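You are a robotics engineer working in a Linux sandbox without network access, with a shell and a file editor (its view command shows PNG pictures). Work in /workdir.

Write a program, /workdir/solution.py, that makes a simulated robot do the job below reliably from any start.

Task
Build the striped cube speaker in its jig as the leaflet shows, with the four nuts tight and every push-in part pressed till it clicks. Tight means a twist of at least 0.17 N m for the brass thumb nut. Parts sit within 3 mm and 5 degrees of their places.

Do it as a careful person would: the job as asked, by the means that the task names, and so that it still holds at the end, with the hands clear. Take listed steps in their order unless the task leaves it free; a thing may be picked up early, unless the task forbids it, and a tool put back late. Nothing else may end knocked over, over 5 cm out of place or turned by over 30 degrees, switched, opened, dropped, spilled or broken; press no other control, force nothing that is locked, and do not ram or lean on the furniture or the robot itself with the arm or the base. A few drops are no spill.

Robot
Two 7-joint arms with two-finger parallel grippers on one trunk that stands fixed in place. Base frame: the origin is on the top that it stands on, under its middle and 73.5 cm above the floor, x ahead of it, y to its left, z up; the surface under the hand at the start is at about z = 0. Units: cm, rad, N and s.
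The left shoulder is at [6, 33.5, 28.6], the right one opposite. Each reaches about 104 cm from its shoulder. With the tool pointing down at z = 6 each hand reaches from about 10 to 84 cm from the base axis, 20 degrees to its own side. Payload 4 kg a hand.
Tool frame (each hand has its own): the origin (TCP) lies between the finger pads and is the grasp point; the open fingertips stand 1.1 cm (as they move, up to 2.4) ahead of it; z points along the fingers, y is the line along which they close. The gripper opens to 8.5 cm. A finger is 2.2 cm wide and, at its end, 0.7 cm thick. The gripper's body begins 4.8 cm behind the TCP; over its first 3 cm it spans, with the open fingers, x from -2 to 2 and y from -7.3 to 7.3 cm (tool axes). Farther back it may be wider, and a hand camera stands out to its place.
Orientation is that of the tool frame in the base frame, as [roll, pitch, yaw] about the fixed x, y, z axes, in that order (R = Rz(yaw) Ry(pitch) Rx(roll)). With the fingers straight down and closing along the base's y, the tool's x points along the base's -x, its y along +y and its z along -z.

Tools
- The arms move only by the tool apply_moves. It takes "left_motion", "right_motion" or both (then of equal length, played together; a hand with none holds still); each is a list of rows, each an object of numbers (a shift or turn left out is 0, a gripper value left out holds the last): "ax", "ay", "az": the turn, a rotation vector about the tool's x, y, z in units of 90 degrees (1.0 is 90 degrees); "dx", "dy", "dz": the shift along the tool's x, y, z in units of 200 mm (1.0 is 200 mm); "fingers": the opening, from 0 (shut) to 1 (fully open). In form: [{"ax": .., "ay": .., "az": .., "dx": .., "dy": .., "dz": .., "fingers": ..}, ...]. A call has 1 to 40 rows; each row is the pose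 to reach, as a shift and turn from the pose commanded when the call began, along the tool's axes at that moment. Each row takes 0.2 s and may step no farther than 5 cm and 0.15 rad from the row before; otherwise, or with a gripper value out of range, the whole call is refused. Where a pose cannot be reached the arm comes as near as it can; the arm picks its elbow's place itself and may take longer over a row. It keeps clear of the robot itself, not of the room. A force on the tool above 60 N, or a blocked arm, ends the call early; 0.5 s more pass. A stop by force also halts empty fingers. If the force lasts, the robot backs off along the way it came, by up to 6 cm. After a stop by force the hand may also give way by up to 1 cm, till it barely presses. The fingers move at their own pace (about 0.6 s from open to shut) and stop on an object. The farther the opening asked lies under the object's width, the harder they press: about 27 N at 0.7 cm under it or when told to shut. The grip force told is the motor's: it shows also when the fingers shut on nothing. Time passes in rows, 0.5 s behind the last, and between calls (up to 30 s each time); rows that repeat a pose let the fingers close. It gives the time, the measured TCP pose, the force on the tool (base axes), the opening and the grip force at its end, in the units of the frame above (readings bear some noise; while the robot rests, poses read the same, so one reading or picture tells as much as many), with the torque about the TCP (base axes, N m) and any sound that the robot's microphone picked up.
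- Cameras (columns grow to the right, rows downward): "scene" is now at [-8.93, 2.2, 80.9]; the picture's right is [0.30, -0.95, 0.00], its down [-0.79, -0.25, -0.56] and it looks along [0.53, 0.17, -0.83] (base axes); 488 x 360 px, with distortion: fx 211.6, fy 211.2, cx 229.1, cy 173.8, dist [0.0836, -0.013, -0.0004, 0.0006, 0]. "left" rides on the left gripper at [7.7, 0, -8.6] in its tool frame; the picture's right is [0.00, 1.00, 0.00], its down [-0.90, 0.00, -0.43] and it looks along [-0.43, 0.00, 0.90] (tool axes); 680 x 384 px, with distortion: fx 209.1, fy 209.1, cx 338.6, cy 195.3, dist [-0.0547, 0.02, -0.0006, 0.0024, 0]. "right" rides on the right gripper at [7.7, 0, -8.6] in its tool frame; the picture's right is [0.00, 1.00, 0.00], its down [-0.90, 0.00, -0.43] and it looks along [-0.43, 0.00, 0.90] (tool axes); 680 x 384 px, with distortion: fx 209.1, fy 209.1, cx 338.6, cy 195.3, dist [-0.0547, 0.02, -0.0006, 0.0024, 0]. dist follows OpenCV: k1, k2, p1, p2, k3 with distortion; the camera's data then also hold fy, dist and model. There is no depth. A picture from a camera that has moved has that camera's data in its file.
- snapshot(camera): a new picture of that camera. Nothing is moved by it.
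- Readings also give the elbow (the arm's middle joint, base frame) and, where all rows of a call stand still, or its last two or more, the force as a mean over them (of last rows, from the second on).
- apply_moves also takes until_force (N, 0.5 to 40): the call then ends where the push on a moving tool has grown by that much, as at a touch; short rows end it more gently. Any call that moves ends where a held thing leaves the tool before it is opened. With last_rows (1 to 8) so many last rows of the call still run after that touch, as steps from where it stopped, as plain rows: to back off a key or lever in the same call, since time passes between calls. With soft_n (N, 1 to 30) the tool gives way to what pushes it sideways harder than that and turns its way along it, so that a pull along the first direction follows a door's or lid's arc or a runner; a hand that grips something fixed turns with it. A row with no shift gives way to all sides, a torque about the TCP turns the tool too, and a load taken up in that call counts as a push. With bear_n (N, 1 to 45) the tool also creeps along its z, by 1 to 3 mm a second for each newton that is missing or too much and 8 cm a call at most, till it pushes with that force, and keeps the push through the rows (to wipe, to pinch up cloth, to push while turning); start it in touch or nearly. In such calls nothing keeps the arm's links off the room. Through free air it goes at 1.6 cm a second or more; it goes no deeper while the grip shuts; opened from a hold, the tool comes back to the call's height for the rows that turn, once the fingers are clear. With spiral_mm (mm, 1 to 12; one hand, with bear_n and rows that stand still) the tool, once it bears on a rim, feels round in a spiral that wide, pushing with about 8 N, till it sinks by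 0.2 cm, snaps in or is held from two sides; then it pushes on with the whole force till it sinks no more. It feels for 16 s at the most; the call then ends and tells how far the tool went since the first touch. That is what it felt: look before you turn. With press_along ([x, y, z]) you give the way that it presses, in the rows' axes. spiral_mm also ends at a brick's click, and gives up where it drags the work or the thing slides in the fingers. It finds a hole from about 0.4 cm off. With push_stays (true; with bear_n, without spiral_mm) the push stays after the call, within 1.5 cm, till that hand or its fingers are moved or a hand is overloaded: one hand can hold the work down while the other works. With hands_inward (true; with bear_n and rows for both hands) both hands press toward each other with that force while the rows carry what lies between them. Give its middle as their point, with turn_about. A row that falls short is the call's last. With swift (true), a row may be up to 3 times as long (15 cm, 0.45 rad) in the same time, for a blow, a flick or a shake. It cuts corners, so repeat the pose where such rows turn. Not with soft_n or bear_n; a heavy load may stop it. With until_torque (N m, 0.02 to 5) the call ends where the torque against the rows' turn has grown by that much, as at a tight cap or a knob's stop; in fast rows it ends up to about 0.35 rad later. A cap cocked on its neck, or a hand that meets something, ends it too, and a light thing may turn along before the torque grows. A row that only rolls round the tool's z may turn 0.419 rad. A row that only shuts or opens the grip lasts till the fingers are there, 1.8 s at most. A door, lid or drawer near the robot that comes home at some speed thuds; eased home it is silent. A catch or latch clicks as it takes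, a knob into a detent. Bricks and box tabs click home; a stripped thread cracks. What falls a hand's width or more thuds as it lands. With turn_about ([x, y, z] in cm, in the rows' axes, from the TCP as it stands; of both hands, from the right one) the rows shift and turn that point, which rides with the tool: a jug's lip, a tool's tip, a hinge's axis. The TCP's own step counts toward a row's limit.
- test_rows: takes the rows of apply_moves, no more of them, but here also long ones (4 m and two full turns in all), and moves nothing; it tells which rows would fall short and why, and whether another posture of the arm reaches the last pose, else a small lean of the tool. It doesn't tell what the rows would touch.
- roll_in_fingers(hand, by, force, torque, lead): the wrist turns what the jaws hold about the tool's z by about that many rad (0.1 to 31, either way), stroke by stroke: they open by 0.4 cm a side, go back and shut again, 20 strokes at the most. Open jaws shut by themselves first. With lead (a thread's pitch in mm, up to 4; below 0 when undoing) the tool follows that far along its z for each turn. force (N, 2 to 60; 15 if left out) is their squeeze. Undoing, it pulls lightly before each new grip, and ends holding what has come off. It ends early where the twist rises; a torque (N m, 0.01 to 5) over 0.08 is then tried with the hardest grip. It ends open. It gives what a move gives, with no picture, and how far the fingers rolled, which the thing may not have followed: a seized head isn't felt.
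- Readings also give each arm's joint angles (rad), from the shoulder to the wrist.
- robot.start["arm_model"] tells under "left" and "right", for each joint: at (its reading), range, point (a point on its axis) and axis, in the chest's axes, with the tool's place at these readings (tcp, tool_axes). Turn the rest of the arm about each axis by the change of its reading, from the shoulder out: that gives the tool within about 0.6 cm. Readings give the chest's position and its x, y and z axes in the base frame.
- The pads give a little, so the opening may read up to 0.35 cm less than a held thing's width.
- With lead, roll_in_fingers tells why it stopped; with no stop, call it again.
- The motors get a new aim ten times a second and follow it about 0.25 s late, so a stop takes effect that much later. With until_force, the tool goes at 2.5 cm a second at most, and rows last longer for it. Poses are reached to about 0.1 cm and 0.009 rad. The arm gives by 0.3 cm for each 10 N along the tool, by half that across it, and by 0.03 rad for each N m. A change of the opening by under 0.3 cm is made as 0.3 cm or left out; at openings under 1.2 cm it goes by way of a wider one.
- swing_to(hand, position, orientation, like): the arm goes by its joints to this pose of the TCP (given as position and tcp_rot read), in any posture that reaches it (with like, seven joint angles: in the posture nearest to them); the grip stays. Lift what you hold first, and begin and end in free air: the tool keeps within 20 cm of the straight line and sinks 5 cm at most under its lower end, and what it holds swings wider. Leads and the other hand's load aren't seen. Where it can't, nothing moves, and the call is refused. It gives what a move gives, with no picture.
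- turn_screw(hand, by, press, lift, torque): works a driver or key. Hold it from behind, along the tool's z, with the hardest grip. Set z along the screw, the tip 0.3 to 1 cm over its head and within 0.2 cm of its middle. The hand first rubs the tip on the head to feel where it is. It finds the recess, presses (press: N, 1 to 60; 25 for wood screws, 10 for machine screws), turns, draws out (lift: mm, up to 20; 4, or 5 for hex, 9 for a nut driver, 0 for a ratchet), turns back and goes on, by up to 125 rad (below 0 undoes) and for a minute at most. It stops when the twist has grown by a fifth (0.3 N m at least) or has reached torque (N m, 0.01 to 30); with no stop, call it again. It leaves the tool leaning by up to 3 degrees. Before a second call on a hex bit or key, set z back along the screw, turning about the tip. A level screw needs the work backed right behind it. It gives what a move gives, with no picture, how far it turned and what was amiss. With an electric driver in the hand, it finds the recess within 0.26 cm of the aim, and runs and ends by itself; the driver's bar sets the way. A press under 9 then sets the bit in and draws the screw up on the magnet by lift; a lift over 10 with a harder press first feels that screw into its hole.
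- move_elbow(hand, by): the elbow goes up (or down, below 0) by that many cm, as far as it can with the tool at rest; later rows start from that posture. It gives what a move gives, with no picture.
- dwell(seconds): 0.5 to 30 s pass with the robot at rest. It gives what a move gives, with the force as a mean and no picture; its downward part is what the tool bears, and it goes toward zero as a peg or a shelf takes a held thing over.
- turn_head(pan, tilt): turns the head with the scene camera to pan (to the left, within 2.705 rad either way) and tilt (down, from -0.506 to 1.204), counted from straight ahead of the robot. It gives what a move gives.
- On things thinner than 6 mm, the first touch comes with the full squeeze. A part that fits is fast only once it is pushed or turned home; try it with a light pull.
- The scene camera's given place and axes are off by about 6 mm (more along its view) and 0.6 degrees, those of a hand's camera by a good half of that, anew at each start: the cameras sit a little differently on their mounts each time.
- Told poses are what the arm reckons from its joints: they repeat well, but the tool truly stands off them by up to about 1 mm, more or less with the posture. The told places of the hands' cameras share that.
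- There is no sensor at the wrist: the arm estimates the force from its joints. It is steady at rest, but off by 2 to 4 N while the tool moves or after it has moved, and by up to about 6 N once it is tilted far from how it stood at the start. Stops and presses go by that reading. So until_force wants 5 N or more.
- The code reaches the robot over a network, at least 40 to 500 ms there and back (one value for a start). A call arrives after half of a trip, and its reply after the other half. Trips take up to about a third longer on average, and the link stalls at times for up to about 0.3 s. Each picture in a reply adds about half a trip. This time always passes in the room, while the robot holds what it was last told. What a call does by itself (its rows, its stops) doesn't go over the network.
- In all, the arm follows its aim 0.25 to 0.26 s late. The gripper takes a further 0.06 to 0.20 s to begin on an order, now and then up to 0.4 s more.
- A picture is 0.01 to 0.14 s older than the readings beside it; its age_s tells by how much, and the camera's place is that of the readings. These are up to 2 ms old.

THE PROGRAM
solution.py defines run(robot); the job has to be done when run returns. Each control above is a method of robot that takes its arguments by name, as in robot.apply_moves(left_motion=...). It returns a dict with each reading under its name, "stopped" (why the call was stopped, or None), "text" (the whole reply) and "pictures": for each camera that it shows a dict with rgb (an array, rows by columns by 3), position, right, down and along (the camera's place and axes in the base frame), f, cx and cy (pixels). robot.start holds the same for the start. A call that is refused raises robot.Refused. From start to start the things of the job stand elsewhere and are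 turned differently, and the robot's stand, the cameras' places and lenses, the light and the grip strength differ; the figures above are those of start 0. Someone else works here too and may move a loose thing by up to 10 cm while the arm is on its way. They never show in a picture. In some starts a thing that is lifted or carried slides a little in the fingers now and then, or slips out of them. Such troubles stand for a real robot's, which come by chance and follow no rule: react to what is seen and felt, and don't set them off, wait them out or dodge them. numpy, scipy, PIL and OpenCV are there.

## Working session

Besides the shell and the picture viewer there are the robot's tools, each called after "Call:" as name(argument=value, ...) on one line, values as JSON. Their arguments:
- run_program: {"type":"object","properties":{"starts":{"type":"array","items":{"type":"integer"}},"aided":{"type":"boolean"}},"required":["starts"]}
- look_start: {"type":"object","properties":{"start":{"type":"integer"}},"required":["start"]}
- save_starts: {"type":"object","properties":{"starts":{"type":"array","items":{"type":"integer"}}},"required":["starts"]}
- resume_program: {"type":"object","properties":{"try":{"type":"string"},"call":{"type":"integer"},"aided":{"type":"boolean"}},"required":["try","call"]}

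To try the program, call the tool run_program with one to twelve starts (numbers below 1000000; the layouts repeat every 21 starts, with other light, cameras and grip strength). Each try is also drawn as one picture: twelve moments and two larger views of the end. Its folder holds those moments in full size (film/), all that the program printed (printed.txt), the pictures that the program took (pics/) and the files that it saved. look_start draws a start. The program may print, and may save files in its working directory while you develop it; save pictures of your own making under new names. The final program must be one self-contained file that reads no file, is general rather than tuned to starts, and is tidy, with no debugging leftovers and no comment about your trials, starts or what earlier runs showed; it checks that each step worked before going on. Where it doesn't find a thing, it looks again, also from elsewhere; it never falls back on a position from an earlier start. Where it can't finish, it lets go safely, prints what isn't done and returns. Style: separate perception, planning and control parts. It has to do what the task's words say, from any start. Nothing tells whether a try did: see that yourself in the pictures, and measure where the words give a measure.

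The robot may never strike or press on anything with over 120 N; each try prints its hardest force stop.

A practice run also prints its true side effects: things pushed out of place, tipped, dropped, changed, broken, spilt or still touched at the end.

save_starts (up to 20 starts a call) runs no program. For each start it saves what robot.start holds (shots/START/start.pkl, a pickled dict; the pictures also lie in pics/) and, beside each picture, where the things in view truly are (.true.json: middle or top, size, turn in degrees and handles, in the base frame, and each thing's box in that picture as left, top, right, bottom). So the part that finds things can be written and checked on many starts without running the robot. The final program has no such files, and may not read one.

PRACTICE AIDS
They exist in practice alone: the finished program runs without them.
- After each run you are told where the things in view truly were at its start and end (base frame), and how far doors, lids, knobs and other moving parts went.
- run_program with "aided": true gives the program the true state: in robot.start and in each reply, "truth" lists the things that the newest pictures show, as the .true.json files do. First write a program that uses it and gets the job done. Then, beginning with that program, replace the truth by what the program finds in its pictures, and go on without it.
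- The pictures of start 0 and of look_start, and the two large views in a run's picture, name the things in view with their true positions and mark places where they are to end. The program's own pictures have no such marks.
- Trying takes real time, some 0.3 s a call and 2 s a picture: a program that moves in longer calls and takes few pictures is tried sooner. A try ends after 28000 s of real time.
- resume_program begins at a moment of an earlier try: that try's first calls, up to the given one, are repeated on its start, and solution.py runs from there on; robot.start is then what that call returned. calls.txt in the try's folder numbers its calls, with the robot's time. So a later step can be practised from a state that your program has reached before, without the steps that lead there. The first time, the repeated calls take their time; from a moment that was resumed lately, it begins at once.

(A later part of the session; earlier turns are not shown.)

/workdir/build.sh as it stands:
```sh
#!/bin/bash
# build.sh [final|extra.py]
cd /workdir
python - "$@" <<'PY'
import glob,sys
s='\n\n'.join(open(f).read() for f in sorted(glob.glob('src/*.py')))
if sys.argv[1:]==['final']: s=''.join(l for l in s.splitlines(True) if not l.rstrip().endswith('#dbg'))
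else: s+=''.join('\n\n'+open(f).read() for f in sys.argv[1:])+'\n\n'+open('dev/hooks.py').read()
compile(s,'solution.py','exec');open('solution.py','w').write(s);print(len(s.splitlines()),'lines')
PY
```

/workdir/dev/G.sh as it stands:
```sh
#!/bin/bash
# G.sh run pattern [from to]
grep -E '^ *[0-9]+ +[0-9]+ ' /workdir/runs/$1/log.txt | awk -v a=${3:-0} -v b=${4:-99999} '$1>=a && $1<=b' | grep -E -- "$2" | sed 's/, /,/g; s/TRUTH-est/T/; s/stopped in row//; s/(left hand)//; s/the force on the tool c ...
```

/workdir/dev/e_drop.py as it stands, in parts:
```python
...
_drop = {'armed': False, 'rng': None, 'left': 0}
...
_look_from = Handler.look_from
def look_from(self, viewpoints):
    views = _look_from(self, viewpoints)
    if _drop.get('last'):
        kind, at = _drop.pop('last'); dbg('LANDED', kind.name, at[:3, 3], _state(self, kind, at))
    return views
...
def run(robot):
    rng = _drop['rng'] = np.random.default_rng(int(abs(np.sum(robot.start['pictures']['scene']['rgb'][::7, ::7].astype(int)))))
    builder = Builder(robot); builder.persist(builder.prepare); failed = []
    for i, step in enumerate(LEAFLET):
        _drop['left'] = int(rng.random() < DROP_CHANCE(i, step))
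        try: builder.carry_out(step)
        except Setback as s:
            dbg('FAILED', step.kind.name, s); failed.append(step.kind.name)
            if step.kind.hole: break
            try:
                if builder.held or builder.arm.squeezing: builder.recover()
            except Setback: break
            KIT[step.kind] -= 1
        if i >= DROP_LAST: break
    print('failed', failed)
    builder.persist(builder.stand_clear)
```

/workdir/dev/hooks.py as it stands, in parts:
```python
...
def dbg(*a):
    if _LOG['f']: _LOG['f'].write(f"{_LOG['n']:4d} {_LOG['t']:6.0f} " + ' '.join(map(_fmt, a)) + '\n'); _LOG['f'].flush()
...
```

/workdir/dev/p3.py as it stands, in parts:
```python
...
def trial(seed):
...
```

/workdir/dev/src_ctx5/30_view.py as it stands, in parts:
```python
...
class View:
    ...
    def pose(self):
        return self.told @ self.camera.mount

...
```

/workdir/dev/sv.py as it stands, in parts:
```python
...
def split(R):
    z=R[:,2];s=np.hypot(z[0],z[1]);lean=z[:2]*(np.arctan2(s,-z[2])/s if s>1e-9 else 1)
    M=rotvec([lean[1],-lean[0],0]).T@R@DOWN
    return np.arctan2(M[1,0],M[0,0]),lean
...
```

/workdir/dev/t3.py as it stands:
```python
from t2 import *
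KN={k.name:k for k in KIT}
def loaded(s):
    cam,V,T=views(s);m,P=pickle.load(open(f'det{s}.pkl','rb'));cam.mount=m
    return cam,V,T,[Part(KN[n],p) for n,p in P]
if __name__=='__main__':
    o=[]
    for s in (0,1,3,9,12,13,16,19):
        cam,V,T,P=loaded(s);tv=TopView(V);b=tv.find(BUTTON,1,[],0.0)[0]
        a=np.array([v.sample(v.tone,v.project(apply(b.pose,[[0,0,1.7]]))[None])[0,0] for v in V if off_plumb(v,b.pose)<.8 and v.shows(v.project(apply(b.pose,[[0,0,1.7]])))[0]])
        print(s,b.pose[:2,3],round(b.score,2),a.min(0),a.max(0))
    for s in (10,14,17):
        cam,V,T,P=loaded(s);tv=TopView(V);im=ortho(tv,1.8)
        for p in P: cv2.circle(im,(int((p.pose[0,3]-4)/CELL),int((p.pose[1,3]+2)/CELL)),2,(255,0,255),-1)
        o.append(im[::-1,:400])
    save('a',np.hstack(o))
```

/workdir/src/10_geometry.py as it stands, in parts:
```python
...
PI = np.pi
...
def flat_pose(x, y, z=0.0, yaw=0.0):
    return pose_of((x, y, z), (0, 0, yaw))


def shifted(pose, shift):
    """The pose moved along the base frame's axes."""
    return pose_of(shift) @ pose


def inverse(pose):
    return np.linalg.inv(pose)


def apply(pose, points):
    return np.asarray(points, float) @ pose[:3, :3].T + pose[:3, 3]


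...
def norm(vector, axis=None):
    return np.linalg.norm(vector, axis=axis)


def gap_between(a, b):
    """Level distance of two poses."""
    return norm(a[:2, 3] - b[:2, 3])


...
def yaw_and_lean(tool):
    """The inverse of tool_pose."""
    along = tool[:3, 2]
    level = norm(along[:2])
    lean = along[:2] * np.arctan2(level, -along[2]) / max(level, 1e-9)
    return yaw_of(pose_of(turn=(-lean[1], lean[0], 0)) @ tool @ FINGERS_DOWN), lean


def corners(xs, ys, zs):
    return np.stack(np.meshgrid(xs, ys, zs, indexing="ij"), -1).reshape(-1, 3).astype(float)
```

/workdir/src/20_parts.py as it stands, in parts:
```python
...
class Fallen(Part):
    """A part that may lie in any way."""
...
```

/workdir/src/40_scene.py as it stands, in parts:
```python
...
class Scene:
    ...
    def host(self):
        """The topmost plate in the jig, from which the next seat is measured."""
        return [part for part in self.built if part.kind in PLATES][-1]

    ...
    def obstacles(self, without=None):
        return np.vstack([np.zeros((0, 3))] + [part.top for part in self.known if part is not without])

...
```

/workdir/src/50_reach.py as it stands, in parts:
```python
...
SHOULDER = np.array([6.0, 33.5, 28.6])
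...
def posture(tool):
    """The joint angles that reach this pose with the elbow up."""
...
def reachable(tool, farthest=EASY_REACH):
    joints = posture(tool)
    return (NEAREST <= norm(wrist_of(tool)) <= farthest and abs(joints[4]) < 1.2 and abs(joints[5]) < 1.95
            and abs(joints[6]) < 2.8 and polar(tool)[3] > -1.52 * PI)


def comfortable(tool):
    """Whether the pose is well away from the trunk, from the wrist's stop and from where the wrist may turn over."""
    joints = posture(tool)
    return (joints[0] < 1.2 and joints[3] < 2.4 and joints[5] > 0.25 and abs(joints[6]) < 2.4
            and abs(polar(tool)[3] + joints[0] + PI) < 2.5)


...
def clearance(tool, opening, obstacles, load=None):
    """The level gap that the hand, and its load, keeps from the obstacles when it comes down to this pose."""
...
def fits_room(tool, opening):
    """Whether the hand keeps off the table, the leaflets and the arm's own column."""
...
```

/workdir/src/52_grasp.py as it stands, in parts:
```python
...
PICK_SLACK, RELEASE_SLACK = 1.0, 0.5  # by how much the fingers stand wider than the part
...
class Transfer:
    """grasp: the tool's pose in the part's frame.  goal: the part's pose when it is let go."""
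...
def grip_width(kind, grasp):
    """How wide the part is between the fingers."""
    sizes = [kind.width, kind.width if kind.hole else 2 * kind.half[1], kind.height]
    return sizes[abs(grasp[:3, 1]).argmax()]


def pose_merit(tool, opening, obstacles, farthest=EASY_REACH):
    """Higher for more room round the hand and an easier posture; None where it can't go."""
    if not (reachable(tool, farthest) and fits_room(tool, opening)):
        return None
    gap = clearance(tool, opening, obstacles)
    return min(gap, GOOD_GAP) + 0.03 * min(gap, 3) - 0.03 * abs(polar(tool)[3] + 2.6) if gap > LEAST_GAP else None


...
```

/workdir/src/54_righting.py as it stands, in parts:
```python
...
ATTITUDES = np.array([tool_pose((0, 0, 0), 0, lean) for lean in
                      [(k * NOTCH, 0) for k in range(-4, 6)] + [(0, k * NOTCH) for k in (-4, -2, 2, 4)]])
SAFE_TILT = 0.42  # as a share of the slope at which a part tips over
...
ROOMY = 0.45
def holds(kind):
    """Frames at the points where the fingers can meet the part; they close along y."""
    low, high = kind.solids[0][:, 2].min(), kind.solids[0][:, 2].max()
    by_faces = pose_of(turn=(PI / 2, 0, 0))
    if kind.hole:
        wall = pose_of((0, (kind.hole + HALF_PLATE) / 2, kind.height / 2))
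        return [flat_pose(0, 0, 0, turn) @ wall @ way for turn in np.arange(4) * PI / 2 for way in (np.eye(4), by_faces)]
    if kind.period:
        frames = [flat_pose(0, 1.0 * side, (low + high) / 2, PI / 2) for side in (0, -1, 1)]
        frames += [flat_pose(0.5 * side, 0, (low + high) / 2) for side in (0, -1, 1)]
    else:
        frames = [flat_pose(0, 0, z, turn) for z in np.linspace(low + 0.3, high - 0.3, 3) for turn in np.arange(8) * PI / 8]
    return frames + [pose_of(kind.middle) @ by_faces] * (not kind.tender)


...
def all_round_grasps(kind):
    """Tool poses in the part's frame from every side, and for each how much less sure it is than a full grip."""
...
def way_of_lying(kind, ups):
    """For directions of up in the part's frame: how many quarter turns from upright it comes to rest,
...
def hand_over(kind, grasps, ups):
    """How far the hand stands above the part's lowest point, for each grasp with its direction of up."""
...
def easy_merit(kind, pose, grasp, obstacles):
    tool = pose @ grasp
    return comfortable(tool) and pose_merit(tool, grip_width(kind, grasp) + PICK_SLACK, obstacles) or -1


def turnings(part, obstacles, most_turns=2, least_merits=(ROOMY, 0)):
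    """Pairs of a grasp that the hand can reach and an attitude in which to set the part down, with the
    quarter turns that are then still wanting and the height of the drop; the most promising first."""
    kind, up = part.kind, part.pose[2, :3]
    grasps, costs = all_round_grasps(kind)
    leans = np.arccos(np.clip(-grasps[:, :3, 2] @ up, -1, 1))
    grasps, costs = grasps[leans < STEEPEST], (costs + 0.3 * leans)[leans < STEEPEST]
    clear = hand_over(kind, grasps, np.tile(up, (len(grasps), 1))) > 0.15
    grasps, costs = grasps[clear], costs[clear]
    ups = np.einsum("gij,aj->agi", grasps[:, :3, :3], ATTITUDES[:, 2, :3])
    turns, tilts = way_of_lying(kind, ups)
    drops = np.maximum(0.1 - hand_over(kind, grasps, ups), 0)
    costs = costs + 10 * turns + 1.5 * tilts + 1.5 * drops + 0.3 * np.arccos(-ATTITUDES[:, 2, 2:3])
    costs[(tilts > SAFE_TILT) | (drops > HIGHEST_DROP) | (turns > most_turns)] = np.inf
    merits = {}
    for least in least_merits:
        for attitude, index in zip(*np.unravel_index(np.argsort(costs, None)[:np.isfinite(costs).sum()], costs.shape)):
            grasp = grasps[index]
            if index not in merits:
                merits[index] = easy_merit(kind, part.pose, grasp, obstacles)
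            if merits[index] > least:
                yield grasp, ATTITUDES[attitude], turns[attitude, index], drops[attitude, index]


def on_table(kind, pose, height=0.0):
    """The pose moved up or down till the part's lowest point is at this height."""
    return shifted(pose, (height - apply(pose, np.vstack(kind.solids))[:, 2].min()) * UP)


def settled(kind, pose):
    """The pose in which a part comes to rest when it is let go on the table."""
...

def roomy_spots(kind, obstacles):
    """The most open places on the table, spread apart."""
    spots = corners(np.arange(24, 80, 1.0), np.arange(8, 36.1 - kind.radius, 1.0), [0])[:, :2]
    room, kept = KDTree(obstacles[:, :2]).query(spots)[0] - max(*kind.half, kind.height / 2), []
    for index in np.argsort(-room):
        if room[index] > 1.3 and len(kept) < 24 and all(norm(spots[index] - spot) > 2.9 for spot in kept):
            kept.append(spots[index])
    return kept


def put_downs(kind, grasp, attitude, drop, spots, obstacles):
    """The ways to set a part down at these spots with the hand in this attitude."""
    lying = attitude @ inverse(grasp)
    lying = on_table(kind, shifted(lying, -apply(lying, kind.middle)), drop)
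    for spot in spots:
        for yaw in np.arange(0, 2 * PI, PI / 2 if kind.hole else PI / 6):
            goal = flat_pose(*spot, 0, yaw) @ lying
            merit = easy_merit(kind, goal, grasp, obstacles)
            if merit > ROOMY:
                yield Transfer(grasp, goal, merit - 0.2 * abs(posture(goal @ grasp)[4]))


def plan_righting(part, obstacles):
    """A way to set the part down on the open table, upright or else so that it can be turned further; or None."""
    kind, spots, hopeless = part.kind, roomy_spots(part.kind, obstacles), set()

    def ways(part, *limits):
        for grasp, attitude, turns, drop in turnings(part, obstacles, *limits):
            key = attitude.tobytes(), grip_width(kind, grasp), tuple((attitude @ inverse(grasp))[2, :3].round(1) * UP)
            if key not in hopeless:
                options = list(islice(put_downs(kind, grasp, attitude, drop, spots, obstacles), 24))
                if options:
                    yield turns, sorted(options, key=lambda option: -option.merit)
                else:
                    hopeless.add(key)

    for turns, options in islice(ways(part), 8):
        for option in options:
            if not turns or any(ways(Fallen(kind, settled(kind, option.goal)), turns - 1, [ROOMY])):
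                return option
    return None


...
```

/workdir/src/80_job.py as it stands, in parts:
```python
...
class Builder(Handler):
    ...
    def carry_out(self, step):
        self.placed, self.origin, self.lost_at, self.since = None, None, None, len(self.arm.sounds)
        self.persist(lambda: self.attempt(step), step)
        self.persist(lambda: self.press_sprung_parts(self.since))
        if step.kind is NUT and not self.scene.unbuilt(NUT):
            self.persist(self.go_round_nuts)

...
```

```bash
cd /workdir/dev && sed -e 's/^    o=\[\];ok=False.*/    return q,S/' -e '$d' p3.py > p4.py && cat >> p4.py <<'E'
for seed in map(int,sys.argv[1:]):
    q,S=trial(seed);ob=S.obstacles();k=q.kind;sp=roomy_spots(k,ob);lean=lambda T:round(np.degrees(np.arccos(-T[2,2])))
    T=list(islice(turnings(q,ob),400));print(seed,k.name,len(sp),np.array(sp[:6]).tolist(),len(T),'turns',np.bincount([t[2] for t in T]+[0]))
    seen=set()
    for g,a,t,d in T:
        key=(a.tobytes(),grip_width(k,g),t)
        if key in seen or len(seen)>4: continue
        seen.add(key);P=list(islice(put_downs(k,g,a,d,sp,ob),24))
        print('  ',lean(q.pose@g),yaw_and_lean(a)[1],t,round(d,2),len(P),[sum(1 for _ in islice(turnings(Fallen(k,settled(k,p.goal)),ob,t-1,[ROOMY]),9)) for p in P] if t else '')
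E
python p4.py 18 20 22 13 48 69 15
```

```text
18 tweeter 24 [[24.0, 35.0], [24.0, 32.0], [24.0, 29.0], [24.0, 26.0], [27.0, 35.0], [24.0, 12.0]] 95 turns [ 1 95]
   0 [0. 0.] 1 0.0 15 [0, 0, 0, 0, 0, 0, 0, 0, 0, 0, 0, 0, 0, 0, 0]
   0 [ 0.   -0.39] 1 0.2 24 [0, 3, 9, 0, 6, 9, 0, 0, 6, 9, 0, 0, 3, 7, 0, 0, 6, 9, 9, 0, 0, 0, 0, 0]
   0 [0.   0.39] 1 0.2 24 [6, 0, 3, 0, 0, 0, 0, 0, 9, 0, 0, 0, 0, 0, 0, 0, 0, 0, 0, 0, 6, 0, 0, 3]
   0 [0.2 0. ] 1 0.0 24 [0, 0, 0, 0, 0, 0, 0, 0, 0, 0, 0, 0, 0, 0, 0, 0, 0, 0, 0, 0, 0, 0, 0, 0]
   0 [-0.2  0. ] 1 0.0 8 [0, 0, 0, 9, 9, 4, 7, 9]
20 tweeter 24 [[24.0, 35.0], [24.0, 32.0], [24.0, 29.0], [24.0, 26.0], [24.0, 12.0], [24.0, 23.0]] 0 turns [1]
22 knob 24 [[79.0, 35.0], [76.0, 35.0], [79.0, 32.0], [30.0, 8.0], [27.0, 8.0], [73.0, 35.0]] 0 turns [1]
13 tweeter 24 [[24.0, 35.0], [24.0, 32.0], [24.0, 29.0], [24.0, 26.0], [24.0, 23.0], [24.0, 12.0]] 400 turns [  1  28 372]
   34 [-0.79  0.  ] 1 0.0 0 []
   45 [-0.59  0.  ] 1 0.15 0 []
   0 [0. 0.] 2 0.0 15 [9, 9, 9, 9, 9, 9, 9, 9, 9, 9, 9, 9, 9, 9, 9]
   0 [-0.2  0. ] 2 0.0 5 [9, 9, 9, 9, 9]
   0 [0.2 0. ] 2 0.0 24 [9, 9, 9, 9, 9, 9, 9, 9, 9, 9, 9, 9, 9, 9, 9, 9, 9, 9, 9, 9, 9, 9, 9, 9]
48 battery 11 [[39.0, 25.0], [44.0, 23.0], [29.0, 18.0], [36.0, 27.0], [30.0, 15.0], [73.0, 27.0]] 400 turns [  8 393]
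   34 [-0.79  0.  ] 0 0.0 0 
   0 [0. 0.] 1 0.0 24 [4, 4, 0, 6, 9, 6, 9, 0, 0, 0, 9, 4, 9, 9, 0, 9, 8, 0, 4, 1, 3, 0, 4, 9]
   11 [-0.2  0. ] 1 0.0 14 [4, 6, 9, 0, 0, 4, 9, 9, 0, 8, 0, 4, 9, 2]
   11 [0.2 0. ] 1 0.0 24 [4, 4, 0, 6, 9, 6, 9, 0, 0, 9, 4, 9, 9, 0, 0, 0, 4, 0, 0, 9, 8, 9, 0, 4]
   23 [0.39 0.  ] 1 0.0 24 [4, 4, 0, 6, 9, 6, 9, 0, 0, 9, 4, 9, 9, 0, 0, 4, 3, 0, 9, 8, 9, 0, 4, 1]
69 amplifier 17 [[38.0, 33.0], [67.0, 25.0], [68.0, 28.0], [69.0, 33.0], [64.0, 25.0], [39.0, 28.0]] 0 turns [1]
15 grille 24 [[24.0, 33.0], [24.0, 30.0], [24.0, 27.0], [24.0, 24.0], [24.0, 12.0], [27.0, 33.0]] 400 turns [  1   0 400]
   0 [0. 0.] 2 0.0 11 [0, 0, 0, 0, 0, 0, 0, 0, 0, 0, 0]
   0 [-0.2  0. ] 2 0.0 5 [0, 0, 0, 0, 0]
   0 [0.2 0. ] 2 0.0 24 [0, 0, 0, 0, 0, 0, 0, 0, 0, 0, 0, 0, 0, 0, 0, 0, 0, 0, 0, 0, 0, 0, 0, 0]
   0 [0.39 0.  ] 2 0.0 24 [0, 0, 0, 0, 0, 0, 0, 0, 0, 0, 0, 0, 0, 0, 0, 0, 0, 0, 0, 0, 0, 0, 0, 0]
   0 [-0.39  0.  ] 2 0.0 0 []
```

```bash
cd /workdir && python - <<'E'
p='src/54_righting.py';s=open(p).read()
s=s.replace("for z in np.linspace(low + 0.3, high - 0.3, 3) for turn in np.arange(8) * PI / 8]","for z in heights for turn in np.arange(8) * PI / 8]")
s=s.replace("    else:\n        frames = [flat_pose(0, 0, z, turn)","    else:\n        heights = np.linspace(low, high, 3) + min(0.3, (high - low) / 9) * np.array([1, 0, -1])\n        frames = [flat_pose(0, 0, z, turn)")
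s=s.replace('''    """The most open places on the table, spread apart."""''','''    """Open places on the table, spread apart; those with most room and in easy reach first."""''')
s=s.replace("    for index in np.argsort(-room):","    for index in np.argsort(0.12 * abs(norm(spots - SHOULDER[:2], 1) - 45) - np.minimum(room, 5)):")
open(p,'w').write(s)
E
cd dev; cat > p5.py <<'E'
exec(open('p4.py').read().split('for seed in map')[0])
for seed in map(int,sys.argv[1:]):
    q,S=trial(seed);ob=S.obstacles();k=q.kind;G,C=all_round_grasps(k);up=q.pose[2,:3];L=np.arccos(np.clip(-G[:,:3,2]@up,-1,1));m=(L<.45);G=G[m];G=G[hand_over(k,G,np.tile(up,(len(G),1)))>.15]
    print(seed,k.name,q.pose[:3,3],q.pose[:3,2],len(G),S.host.pose[:3,3],[(p.kind.name,p.pose[:2,3].round()) for p in S.loose if gap_between(p.pose,q.pose)<9])
    for g in G[::len(G)//6+1]: T=q.pose@g;w=grip_width(k,g)+1;print('  ',posture(T),comfortable(T),reachable(T),fits_room(T,w),round(clearance(T,w,ob),2))
E
python p5.py 20 22 69
```

```text
20 tweeter [44.17 23.75  0.95] [ 0.84 -0.54  0.  ] 80 [57.04 12.05 10.8 ] []
   [ 0.11  0.62  0.    2.42  0.62 -0.3   2.98] False False True 3.07
   [0.25 0.64 0.   2.05 0.   0.46 0.32] True True True -1.01
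   [ 0.12  0.62  0.    2.4   0.63 -0.29 -0.19] False True True 2.86
   [ 0.3   0.75  0.    1.8   0.07  0.79 -2.93] False False True 0.46
   [ 0.2   0.61  0.    2.2  -0.43  0.17 -2.36] False True True 2.65
   [ 0.3   0.75  0.    1.78  0.07  0.8  -2.93] False False True -0.08
22 knob [43.91 12.    1.  ] [ 0.97 -0.25  0.  ] 128 [57.01 12.   10.8 ] []
   [ 0.62  0.64  0.    2.29 -0.71 -0.21 -2.78] False False True 3.7
   [ 0.48  0.8   0.    1.66 -0.06  0.88  2.96] False False True -0.67
   [0.51 0.72 0.   1.84 0.   0.57 2.89] False False True 0.14
   [ 0.6   0.65  0.    2.26 -0.79 -0.19  0.46] False True True 2.55
   [ 0.48  0.81  0.    1.63 -0.06  0.89  2.96] False False True -1.17
   [ 0.5   0.71  0.    1.87  0.    0.56 -1.81] True True True -1.13
69 amplifier [47.45 22.49  1.  ] [-0.79  0.61  0.  ] 126 [56.83 11.98  0.  ] [('thumb nut', array([45., 30.])), ('grille', array([52., 24.])), ('battery', array([43., 23.]))]
   [0.35 0.91 0.   1.49 0.13 1.12 0.23] True True True -1.04
   [ 0.19  0.64  0.    2.12 -0.41  0.23  0.86] False True True -0.4
   [0.3  0.77 0.   1.74 0.09 0.82 0.29] True True True -0.83
   [ 0.19  0.64  0.    2.12 -0.4   0.23  0.85] False True True -0.5
   [0.26 0.7  0.   1.93 0.   0.52 0.4 ] True True True -0.84
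   [ 0.25  0.69  0.    1.95  0.    0.51 -1.16] True True True -0.43
```

```bash
cd /workdir && python - <<'E'
p='src/54_righting.py';s=open(p).read()
s=s.replace('''    tool = pose @ grasp
    return comfortable(tool) and pose_merit(tool, grip_width(kind, grasp) + PICK_SLACK, obstacles) or -1
''','''    """As pose_merit, but below 0 where the posture is awkward or there is no room."""
    tool = pose @ grasp
    merit = pose_merit(tool, grip_width(kind, grasp) + PICK_SLACK, obstacles)
    return -9 if merit is None else merit - (not comfortable(tool))
''').replace("least_merits=(ROOMY, 0)","least_merits=(ROOMY, 0, -0.7)")
s=s.replace("            merit = easy_merit(kind, goal, grasp, obstacles)\n","            merit = easy_merit(kind, goal, grasp, obstacles) if comfortable(goal @ grasp) else 0\n")
s=s.replace("for turns, options in islice(ways(part), 8):","for turns, options in islice(ways(part), 20):")
open(p,'w').write(s)
E
cd dev; (timeout 550 python p3.py 0 50 > o1.txt & timeout 550 python p3.py 50 50 > o2.txt; wait); cat o1.txt o2.txt | grep -E 'NONE|^ok|\[.*\[.*\[.*\[.*\[|[0-9][0-9]s' | cut -c1-190
```

```text
7 grille 3.1 [53. 26.] gap 5.6 NONE 26s
13 tweeter 3.1 [44. 33.] gap 9.0 NONE 64s
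15 grille 3.1 [57. 30.] gap 9.0 NONE 28s
29 grille 3.1 [48. 30.] gap 9.0 NONE 26s
39 grille 3.1 [55. 29.] gap 8.7 NONE 25s
45 grille 3.1 [58. 23.] gap 1.2 NONE 25s
48 battery 1.6 [44. 23.] gap 1.9 NONE 7s
ok 43 of 50
52 grille 3.1 [53. 27.] gap 6.2 NONE 26s
55 grille 3.1 [58. 27.] gap 6.2 NONE 25s
66 grille 3.1 [53. 23.] gap 0.5 NONE 27s
71 grille 3.1 [52. 27.] gap 6.5 NONE 25s
72 grille 3.1 [57. 21.] gap 0.4 NONE 27s
83 knob 1.6 [52. 13.] gap 2.0 NONE 58s
86 grille 3.1 [54. 24.] gap 1.2 NONE 18s
99 grille 3.1 [56. 25.] gap 2.8 NONE 11s
ok 42 of 50
```

```bash
cd /workdir/dev; cat > p6.py <<'E'
exec(open('p4.py').read().split('for seed in map')[0])
for seed in map(int,sys.argv[1:]):
    q,S=trial(seed);ob=S.obstacles();k=q.kind;G,C=all_round_grasps(k);up=q.pose[2,:3];L=np.degrees(np.arccos(np.clip(-G[:,:3,2]@up,-1,1)))
    for l in (34,45,56):
        m=abs(L-l)<1;h=hand_over(k,G[m],np.tile(up,(m.sum(),1)));print(k.name,l,m.sum(),h.max().round(2),end=' ')
        g=G[m][h>.15];ups=np.einsum("gij,aj->agi",g[:,:3,:3],ATTITUDES[:,2,:3]);t,r=way_of_lying(k,ups);d=np.maximum(.1-hand_over(k,g,ups),0) if len(g) else t
        ok=(t==1)&(r<SAFE_TILT);print('side',ok.sum(),d[ok].min(initial=9).round(2),np.where((ok&(d<.5)).any(1))[0],sorted({round(easy_merit(k,q.pose,x,ob),1) for x in g[(ok&(d<.5)).any(0)]}))
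E
python p6.py 15 13
```

```text
grille 34 576 0.25 side 16 0.99 [] []
grille 45 576 0.22 side 32 0.0 [0 8] [-9, np.float64(-0.3), np.float64(-0.2), np.float64(0.7), np.float64(0.8)]
grille 56 576 0.2 side 16 0.0 [7] [-9, np.float64(-0.3), np.float64(-0.2)]
tweeter 34 576 0.72 side 192 0.0 [0 8] [-9, np.float64(-0.3), np.float64(-0.2), np.float64(0.2), np.float64(0.7), np.float64(0.8)]
tweeter 45 576 0.68 side 240 0.0 [0 1 7 8] [-9, np.float64(-0.3), np.float64(-0.2), np.float64(0.1), np.float64(0.7), np.float64(0.8)]
tweeter 56 576 0.66 side 144 0.0 [6 7 8] [-9]
```

```bash
cd /workdir/dev; cat > p6.py <<'E'
exec(open('p4.py').read().split('for seed in map')[0])
for seed in map(int,sys.argv[1:]):
    q,S=trial(seed);ob=S.obstacles();k=q.kind;sp=roomy_spots(k,ob);seen=set()
    for g,a,t,d in turnings(q,ob,1,[ROOMY]):
        if a.tobytes() in seen: continue
        seen.add(a.tobytes());P=list(put_downs(k,g,a,d,sp,ob));print(k.name,yaw_and_lean(a)[1],len(P))
        lying=a@inverse(g);lying=on_table(k,shifted(lying,-apply(lying,k.middle)),d)
        for yaw in np.arange(12)*PI/6:
            T=flat_pose(*sp[0],0,yaw)@lying@g;w=grip_width(k,g)+1
            if not P and comfortable(T): print('  ',sp[0],posture(T),reachable(T),fits_room(T,w),round(clearance(T,w,ob),2))
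        for p in P[::len(P)//5+1]: print('   onward',p.goal[:3,3],sum(1 for _ in islice(turnings(Fallen(k,settled(k,p.goal)),ob,0,[ROOMY]),9)),{(round(yaw_and_lean(a)[1][0],2)) for _,a,_,_ in turnings(Fallen(k,settled(k,p.goal)),ob,0,[ROOMY])})
E
python p6.py 15 13
```

```text
grille [-0.79  0.  ] 0
tweeter [-0.79  0.  ] 0
tweeter [-0.59  0.  ] 0
```

```bash
cd /workdir && python - <<'E'
p='src/54_righting.py';s=open(p).read()
a=s.index('def roomy_spots');b=s.index('def put_downs')
s=s[:a]+'''def roomy_spots(kind, obstacles):
    """Open places on the table, spread apart; those with most room first."""
    spots = corners(np.arange(26, 92, 1.0), np.arange(8, 36.1 - kind.radius, 1.0), [0])[:, :2]
    room, kept = KDTree(obstacles[:, :2]).query(spots)[0] - max(*kind.half, kind.height / 2), []
    for index in np.argsort(-room):
        if room[index] > 1.3 and all(norm(spots[index] - spot) > np.clip(room[index], 2.9, 6) for spot in kept):
            kept.append(spots[index])
    return kept


'''+s[b:]
s=s.replace("options = list(islice(put_downs(kind, grasp, attitude, drop, spots, obstacles), 24))","options = list(islice(put_downs(kind, grasp, attitude, drop, spots, obstacles), 40))")
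s=s.replace("Transfer(grasp, goal, merit - 0.2 * abs(posture(goal @ grasp)[4]))","Transfer(grasp, goal, merit - 0.2 * abs(posture(goal @ grasp)[4]) - 0.003 * abs(spot[0] - 55))")
s=s.replace("islice(ways(part), 20)","islice(ways(part), 10)")
open(p,'w').write(s)
E
cd dev; (timeout 550 python p3.py 0 50 > o1.txt & timeout 550 python p3.py 50 50 > o2.txt; wait); cat o1.txt o2.txt | grep -E 'NONE|^ok|\[.*\[.*\[.*\[.*\[|[0-9][0-9]s' | cut -c1-190
```

```text
ok 50 of 50
ok 50 of 50
```

```bash
cd /workdir && grep -hE 'cone dri 3.1|grille|tweeter 3.1' dev/o1.txt | head -6 | cut -c1-150; python - <<'E'
p='dev/e_drop.py';s=open(p).read()
s=s.replace('''def look_from(self, viewpoints):
    views = _look_from(self, viewpoints)''','''def look_from(self, viewpoints, **k):
    views = _look_from(self, viewpoints, **k)''')
s=s.replace("        try: builder.carry_out(step)\n","        dbg('STEP', i, step.kind.name, _drop['left'])\n        try: builder.carry_out(step)\n")
open(p,'w').write(s)
E
cat > dev/e_cfg.py <<'E'
DROP_ATTEMPTS, DROP_MIN_Z, DROP_LAST = 4, 3.0, 10
DROP_CHANCE = lambda i, step: 0.8
E
./build.sh dev/e_cfg.py dev/e_drop.py
```

```text
7 grille 3.1 [53. 26.] gap 5.6 [45>45 t1 r0.00 d0.0 w5.8 1s] [56>11 t0 r0.09 d0.0 w5.8 0s]
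9 cone dri 3.1 [62. 31.] gap 6.0 [34>45 t1 r0.31 d0.0 w5.6 0s] [56>34 t0 r0.00 d0.0 w5.6 0s]
13 tweeter 3.1 [44. 33.] gap 9.0 [45>45 t1 r0.00 d0.1 w1.9 0s] [23>45 t0 r0.31 d0.0 w1.9 0s]
15 grille 3.1 [57. 30.] gap 9.0 [45>45 t1 r0.00 d0.0 w5.8 0s] [34>34 t0 r0.09 d-0.0 w5.8 0s]
29 grille 3.1 [48. 30.] gap 9.0 [45>45 t1 r0.00 d0.0 w5.8 0s] [45>23 t0 r0.09 d-0.0 w5.8 0s]
39 grille 3.1 [55. 29.] gap 8.7 [45>45 t1 r0.00 d0.0 w5.8 0s] [34>34 t0 r0.09 d0.0 w5.8 0s]
2271 lines
```

Call:
run_program(starts=[1,5,7], aided=true)

```text
start 1: the program ran to its end; ended at 1119 s after 621 calls; force stops 0; side effects: none; picture: runs/021_start1/film.png
truly, at the start (base frame, cm): felt damper middle [25.5, 23.5, 2.0], turned 161.0 degrees; birch ring middle [92.1, 26.9, 1.0], turned -162.0 degrees; walnut ring middle [76.3, 29.6, 1.0], turned 175.0 degrees; birch ring middle [72.3, 10.8, 1.0], turned 169.0 degrees; walnut ring middle [94.6, 9.7, 1.0], turned 170.0 degrees; birch driver board middle [39.0, 12.6, 0.8], turned -174.0 degrees; white cone driver middle [63.3, 25.7, 1.8], turned 158.0 degrees; walnut front plate middle [17.0, 11.9, 1.0], turned 166.0 degrees; battery pack middle [43.8, 23.7, 1.1], turned 171.0 degrees; amplifier module middle [37.1, 26.0, 1.1], turned 175.0 degrees; port tube middle [31.4, 22.4, 2.4], turned 156.0 degrees; brass thumb nut middle [46.3, 36.0, 0.7], turned -174.0 degrees; brass thumb nut middle [39.3, 31.7, 0.7], turned -149.0 degrees; brass thumb nut middle [32.9, 36.4, 0.7], turned 179.0 degrees; brass thumb nut middle [27.8, 29.8, 0.7], turned 158.0 degrees; copper dome tweeter middle [28.6, 34.3, 0.9], turned -179.0 degrees
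truly, at the end (base frame, cm): birch ring middle [57.0, 11.9, 6.4], turned -90.0 degrees; walnut ring middle [57.1, 11.9, 4.5], turned -90.0 degrees; birch ring middle [57.0, 11.9, 2.6], turned -90.0 degrees; walnut ring middle [57.0, 11.9, 8.2], turned 90.0 degrees; birch driver board middle [57.0, 12.0, 10.0], turned 180.0 degrees; white cone driver middle [56.9, 12.1, 9.8], turned 117.0 degrees; walnut front plate middle [57.0, 12.0, 11.8], turned 180.0 degrees; brass thumb nut middle [46.3, 36.0, 0.7], turned -174.0 degrees; brass thumb nut middle [39.3, 31.7, 0.7], turned -149.0 degrees; brass thumb nut middle [32.9, 36.4, 0.7], turned 179.0 degrees; brass thumb nut middle [27.8, 29.8, 0.7], turned 158.0 degrees; copper dome tweeter middle [28.6, 34.3, 0.9], turned -179.0 degrees; aluminium knob middle [17.9, 22.4, 0.8], turned -165.0 degrees; aluminium knob middle [19.4, 27.1, 0.8], turned 176.0 degrees; power button middle [56.4, 31.0, 0.7], turned 165.0 degrees; round grille middle [50.7, 23.4, 0.6], turned -169.0 degrees
failed []

start 5: the program ran to its end; ended at 1025 s after 515 calls; force stops 0; side effects: none; picture: runs/021_start5/film.png
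truly, at the start (base frame, cm): felt damper middle [31.9, 23.3, 2.0], turned 140.0 degrees; birch ring middle [94.0, 29.7, 1.0], turned -165.0 degrees; walnut ring middle [76.9, 26.6, 1.0], turned -160.0 degrees; birch ring middle [73.8, 9.1, 1.0], turned -173.0 degrees; walnut ring middle [95.2, 10.7, 1.0], turned -171.0 degrees; birch driver board middle [39.2, 9.9, 0.8], turned 172.0 degrees; white cone driver middle [64.6, 27.7, 1.8], turned 177.0 degrees; walnut front plate middle [18.3, 8.5, 1.0], turned 175.0 degrees; battery pack middle [44.7, 22.2, 1.1], turned -172.0 degrees; amplifier module middle [40.0, 21.2, 1.1], turned 176.0 degrees; port tube middle [41.6, 28.0, 2.4], turned 151.0 degrees; brass thumb nut middle [46.0, 28.4, 0.7], turned -179.0 degrees; brass thumb nut middle [47.1, 34.9, 0.7], turned 149.0 degrees; brass thumb nut middle [33.2, 31.5, 0.7], turned 148.0 degrees; brass thumb nut middle [26.9, 30.2, 0.7], turned 170.0 degrees; copper dome tweeter middle [27.3, 18.3, 0.9], turned 162.0 degrees
truly, at the end (base frame, cm): felt damper middle [28.9, 20.7, 1.4], turned -177.0 degrees; birch ring middle [94.0, 29.7, 1.0], turned -165.0 degrees; walnut ring middle [76.9, 26.6, 1.0], turned -160.0 degrees; birch ring middle [37.0, 23.5, 1.0], turned 95.0 degrees; walnut ring middle [95.2, 10.7, 1.0], turned -171.0 degrees; birch driver board middle [39.2, 9.9, 0.8], turned 172.0 degrees; white cone driver middle [64.6, 27.7, 1.8], turned 177.0 degrees; walnut front plate middle [18.3, 8.5, 1.0], turned 175.0 degrees; battery pack middle [25.3, 15.3, 0.9], turned -112.0 degrees; amplifier module middle [54.0, 11.3, 2.7], turned 175.0 degrees; port tube middle [56.9, 9.4, 3.4], turned 36.0 degrees; brass thumb nut middle [46.0, 28.4, 0.7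], turned -179.0 degrees; brass thumb nut middle [47.1, 34.9, 0.7], turned 149.0 degrees; brass thumb nut middle [33.2, 31.5, 0.7], turned 148.0 degrees; brass thumb nut middle [26.9, 30.2, 0.7], turned 170.0 degrees; copper dome tweeter middle [26.4, 18.3, 0.9], turned 155.0 degrees
failed ['amplifier', 'battery', 'felt damper', 'birch ring']

start 7: the program ran to its end; ended at 2013 s after 896 calls; force stops 0; side effects: none; picture: runs/021_start7/film.png
truly, at the start (base frame, cm): felt damper middle [29.9, 26.9, 2.0], turned 172.0 degrees; birch ring middle [91.9, 27.7, 1.0], turned -166.0 degrees; walnut ring middle [74.2, 26.5, 1.0], turned 178.0 degrees; birch ring middle [73.8, 10.8, 1.0], turned -175.0 degrees; walnut ring middle [93.5, 10.9, 1.0], turned 180.0 degrees; birch driver board middle [40.1, 10.9, 0.8], turned -177.0 degrees; white cone driver middle [63.4, 24.1, 1.8], turned 174.0 degrees; walnut front plate middle [20.8, 10.7, 1.0], turned -171.0 degrees; battery pack middle [42.6, 21.2, 1.1], turned -177.0 degrees; amplifier module middle [38.6, 22.5, 1.1], turned -174.0 degrees; port tube middle [34.1, 28.1, 2.4], turned 176.0 degrees; brass thumb nut middle [45.0, 30.2, 0.7], turned -179.0 degrees; brass thumb nut middle [48.4, 36.3, 0.7], turned 174.0 degrees; brass thumb nut middle [32.9, 32.3, 0.7], turned 158.0 degrees; brass thumb nut middle [26.8, 34.9, 0.7], turned -167.0 degrees; copper dome tweeter middle [18.9, 26.3, 0.9], turned 164.0 degrees
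truly, at the end (base frame, cm): 
failed ['amplifier', 'battery', 'felt damper', 'port tube']
```

```bash
cd /workdir/dev; for s in 1 5; do echo == $s; W=150 ./G.sh 021_start$s 'DROP|LANDED|made out|staging|SETBACK|FAILED|UNWOUND|Error' | sed 's/ jig .*//; s/ v \[.*//'; done
```

```text
== 1
 42 97 DROP amplifier row 11 23 at [51.15,15.37,14.4]
 42 97 SETBACK amplifier it slipped out of the fingers
 48 109 LANDED amplifier [51.15,15.37,14.4] [([47.8,18.8,1.1],'tilt',0)]
 62 139 made out amplifier [47.88,18.73,1.1] tilt 0 fill 0.686 ev 87.886 agree 0.765 T [-0.08,0.07,-0.0] yaw -178.0 tilt 0
 106 212 staging felt damper [25.57,23.49,0.0] 0 -> [28.0,12.5,0.0] 0 2.872
 130 247 DROP felt damper row 18 22 at [57.06,14.28,4.0]
 130 247 SETBACK felt damper it slipped out of the fingers
 136 256 LANDED felt damper [57.06,14.28,4.0] [([57.0,14.3,3.6],'tilt',0)]
 152 281 DROP port tube row 12 20 at [57.07,9.37,8.4]
 152 281 SETBACK port tube it slipped out of the fingers
 158 290 LANDED port tube [57.07,9.37,8.4] [([47.9,15.3,0.9],'tilt',90)]
 172 319 made out port tube [47.94,15.27,1.0] tilt 90 fill 0.923 ev 135.434 agree 0.795 T [-0.04,0.03,-0.1] yaw -16.0 tilt 90
 172 319 staging port tube [48.61,17.58,1.0] 90 -> [59.8,37.08,1.0] 90 0.750
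 196 368 made out port tube [60.83,34.73,1.0] tilt 90 fill 0.935 ev 181.765 agree 0.754 T [-0.03,0.07,-0.1] yaw 31.0 tilt 90
 196 368 staging port tube [62.05,32.67,1.0] 90 -> [64.0,32.6,1.0] 90 0.727
 221 415 made out port tube [63.89,34.92,0.99] tilt 90 fill 0.936 ev 168.672 agree 0.769 T [0.01,-0.02,-0.09] yaw 0.0 tilt 90
 221 415 staging port tube [63.89,37.32,0.99] 90 -> [64.0,37.4,1.1] 90 0.727
 245 460 made out port tube [63.78,34.97,0.99] tilt 90 fill 0.937 ev 181.491 agree 0.805 T [0.02,0.03,-0.09] yaw -1.0 tilt 90
 245 460 staging port tube [63.76,32.57,0.99] 90 -> [50.0,31.0,0.0] 0 0.696
 271 511 made out port tube [50.01,30.9,2.4] tilt 0 fill 0.903 ev 189.634 agree 0.964 T [-0.01,0.0,-0.0] yaw 97.0 tilt 180
 301 554 DROP birch ring row 1 16 at [72.49,10.75,6.36]
 301 554 SETBACK birch ring it slipped out of the fingers
 308 567 LANDED birch ring [72.49,10.75,6.36] [([72.2,10.8,1.0],'tilt',0),([92.1,26.9,1.0],'tilt',0)]
 316 584 made out birch ring [72.3,10.74,0.95] tilt 0 fill 0.740 ev 761.880 agree 0.902 T [-0.1,0.06,0.05] yaw 169.0 tilt 0
 346 635 DROP walnut ring row 1 22 at [76.41,29.68,5.42]
 346 635 SETBACK walnut ring it slipped out of the fingers
 353 648 LANDED walnut ring [76.41,29.68,5.42] [([76.0,29.7,1.0],'tilt',0),([94.6,9.7,1.0],'tilt',0)]
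 361 665 made out walnut ring [76.07,29.68,0.95] tilt 0 fill 0.767 ev 510.669 agree 0.940 T [-0.07,0.02,0.05] yaw 175.0 tilt 0
 382 705 staging birch ring [92.18,26.88,0.0] 0 -> [82.0,27.5,0.0] 0 2.503
 406 740 DROP birch ring row 16 23 at [57.83,12.14,15.21]
 406 740 SETBACK birch ring it slipped out of the fingers
 412 752 LANDED birch ring [57.83,12.14,15.21] [([57.0,11.9,2.6],'tilt',0),([64.6,15.7,4.3],'tilt',36)]
 426 781 made out birch ring [64.7,15.65,4.32] tilt 36 fill 0.489 ev 589.783 agree 0.904 T [-0.1,0.05,-0.02] yaw -159.0 tilt 36
 426 781 staging birch ring [64.18,15.45,3.55] 36 -> [72.64,15.0,2.3] 23 0.720
 451 827 made out birch ring [72.34,14.95,0.95] tilt 0 fill 0.697 ev 753.263 agree 0.926 T [-0.04,0.05,0.05] yaw -179.0 tilt 0
 470 864 staging walnut ring [94.64,9.63,-0.0] 0 -> [82.0,21.5,0.0] 0 2.116
 494 899 DROP walnut ring row 7 21 at [77.92,18.9,15.64]
 494 899 SETBACK walnut ring it slipped out of the fingers
 501 913 LANDED walnut ring [77.92,18.9,15.64] [([77.6,18.8,1.0],'tilt',0),([57.1,11.9,4.5],'tilt',0)]
 509 930 made out walnut ring [77.65,18.78,0.95] tilt 0 fill 0.781 ev 483.015 agree 0.945 T [-0.05,0.02,0.05] yaw 180.0 tilt 0
 560 1011 DROP cone driver row 15 20 at [57.09,11.89,11.6]
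 560 1011 SETBACK cone driver it slipped out of the fingers
 566 1020 LANDED cone driver [57.09,11.89,11.6] [([56.9,12.1,9.8],'tilt',0)]
 583 1047 DROP front plate row 13 28 at [41.17,6.57,10.72]
 583 1047 SETBACK front plate it slipped out of the fingers
 590 1057 LANDED front plate [41.17,6.57,10.72] [([41.7,7.1,1.0],'tilt',0)]
 598 1074 made out front plate [41.72,7.01,0.59] tilt 0 fill 0.694 ev 626.153 agree 0.916 T [-0.02,0.09,0.01] yaw -179.0 tilt 0
== 5
 42 98 DROP amplifier row 14 20 at [54.4,12.0,3.65]
 42 98 SETBACK amplifier it slipped out of the fingers
 49 111 LANDED amplifier [54.4,12.0,3.65] [([55.1,11.5,2.7],'tilt',0)]
 67 144 SETBACK amplifier it didn't click
 91 189 SETBACK amplifier it didn't click
 115 235 SETBACK amplifier it didn't click
 115 235 FAILED amplifier it didn't click
 129 251 DROP battery row 14 21 at [59.67,11.94,6.62]
 129 251 SETBACK battery it slipped out of the fingers
 136 264 LANDED battery [59.67,11.94,6.62] [([59.5,19.2,2.1],'tilt',29)]
 150 292 made out battery [59.47,19.27,2.16] tilt 29 fill 0.897 ev 167.829 agree 0.776 T [0.03,-0.07,-0.06] yaw -148.0 tilt 29
 150 292 staging battery [59.48,18.73,1.2] 29 -> [56.0,33.0,-0.03] 0 0.769
 154 306 SETBACK battery it isn't where it was
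 155 308 staging grille [55.79,22.95,-0.0] 0 -> [54.0,26.0,0.0] 0 1.381
 166 323 staging battery [60.71,19.98,0.0] 0 -> [58.0,33.0,-0.03] 0 0.716
 168 325 SETBACK battery something lies in the way of the fingers
 169 327 staging battery [61.01,19.98,0.0] 0 -> [58.0,33.0,-0.03] 0 0.705
 176 334 SETBACK battery the fingers didn't close on it
 176 334 FAILED battery the fingers didn't close on it
 180 341 SETBACK felt damper the fingers met something on their way down
 195 369 made out felt damper [38.84,2.48,1.37] tilt 90 fill 0.231 ev -29.504 agree 0.368 T [-6.84,20.82,0.63] yaw 140.0 tilt 0
 206 396 made out felt damper [15.66,38.77,8.05] tilt 1 fill 0.357 ev -50.953 agree 0.262 T [16.34,-15.47,-6.05] yaw 140.0 tilt 0
 244 490 made out felt damper [18.36,4.09,17.68] tilt 90 fill 0.385 ev -13.418 agree 0.415 T [13.64,19.21,-15.68] yaw 140.0 tilt 0
 254 516 made out felt damper [54.33,12.01,2.87] tilt 39 fill 0.628 ev 29.370 agree 0.521 T [-22.33,11.29,-0.87] yaw 140.0 tilt 0
 254 516 staging felt damper [53.89,10.84,1.31] 39 -> [58.0,34.0,0.0] 0 0.774
 262 530 SETBACK felt damper the fingers didn't close on it
 276 558 made out felt damper [53.89,11.38,3.43] tilt 12 fill 0.621 ev 29.593 agree 0.521 T [-21.89,11.92,-1.43] yaw 140.0 tilt 0
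 276 558 staging felt damper [53.65,11.02,1.48] 12 -> [58.0,34.0,0.0] 0 0.754
 278 562 SETBACK felt damper it isn't where it was
 281 568 SETBACK felt damper it isn't where it was
 281 568 FAILED felt damper it isn't where it was
 293 582 DROP port tube row 15 23 at [57.06,9.36,10.18]
 293 582 SETBACK port tube it slipped out of the fingers
 299 592 LANDED port tube [57.06,9.36,10.18] [([61.9,10.1,2.5],'tilt',90)]
 312 619 made out port tube [61.96,10.16,2.59] tilt 90 fill 0.743 ev 144.951 agree 0.814 T [-0.06,-0.06,-0.09] yaw 106.0 tilt 90
 312 619 staging port tube [59.64,9.52,2.59] 90 -> [51.92,33.8,0.99] 90 0.768
 337 668 made out port tube [53.93,35.02,1.0] tilt 90 fill 0.935 ev 163.197 agree 0.761 T [-0.03,-0.02,-0.1] yaw 120.0 tilt 90
 337 668 staging port tube [56.0,36.23,1.0] 90 -> [54.0,37.4,1.1] 90 0.738
 361 713 made out port tube [53.78,35.03,1.0] tilt 90 fill 0.927 ev 171.026 agree 0.771 T [0.02,-0.03,-0.1] yaw 180.0 tilt 90
 361 713 staging port tube [53.75,32.63,1.0] 90 -> [61.0,35.0,0.0] 0 0.563
 391 776 made out port tube [61.06,34.85,2.4] tilt 180 fill 0.884 ev 172.306 agree 0.857 T [-0.06,-0.05,-0.0] yaw 67.0 tilt 178
 423 829 DROP birch ring row 11 17 at [56.94,11.94,15.2]
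 423 829 SETBACK birch ring it slipped out of the fingers
 429 838 LANDED birch ring [56.94,11.94,15.2] [([60.1,4.2,3.9],'tilt',32),([94.0,29.7,1.0],'tilt',0)]
 442 865 made out birch ring [60.07,4.18,3.98] tilt 148 fill 0.384 ev 629.508 agree 0.925 T [0.03,0.02,-0.08] yaw -168.0 tilt 32
 442 865 staging birch ring [59.97,4.66,3.17] 32 -> [38.36,24.0,2.3] 23 0.636
 468 917 made out birch ring [37.02,23.48,0.95] tilt 180 fill 0.684 ev 827.557 agree 0.925 T [-0.02,0.02,0.05] yaw 95.0 tilt 0
 474 933 SETBACK birch ring the fingers met something on their way down
 489 963 made out birch ring [37.02,23.5,0.95] tilt 0 fill 0.693 ev 809.379 agree 0.912 T [-0.02,0.0,0.05] yaw 95.0 tilt 0
 494 977 SETBACK birch ring the fingers met something on their way down
 509 1007 made out birch ring [37.01,23.49,0.95] tilt 0 fill 0.714 ev 840.232 agree 0.913 T [-0.01,0.01,0.05] yaw 95.0 tilt 0
 514 1022 SETBACK birch ring the fingers met something on their way down
 514 1022 FAILED birch ring the fingers met something on their way down
```

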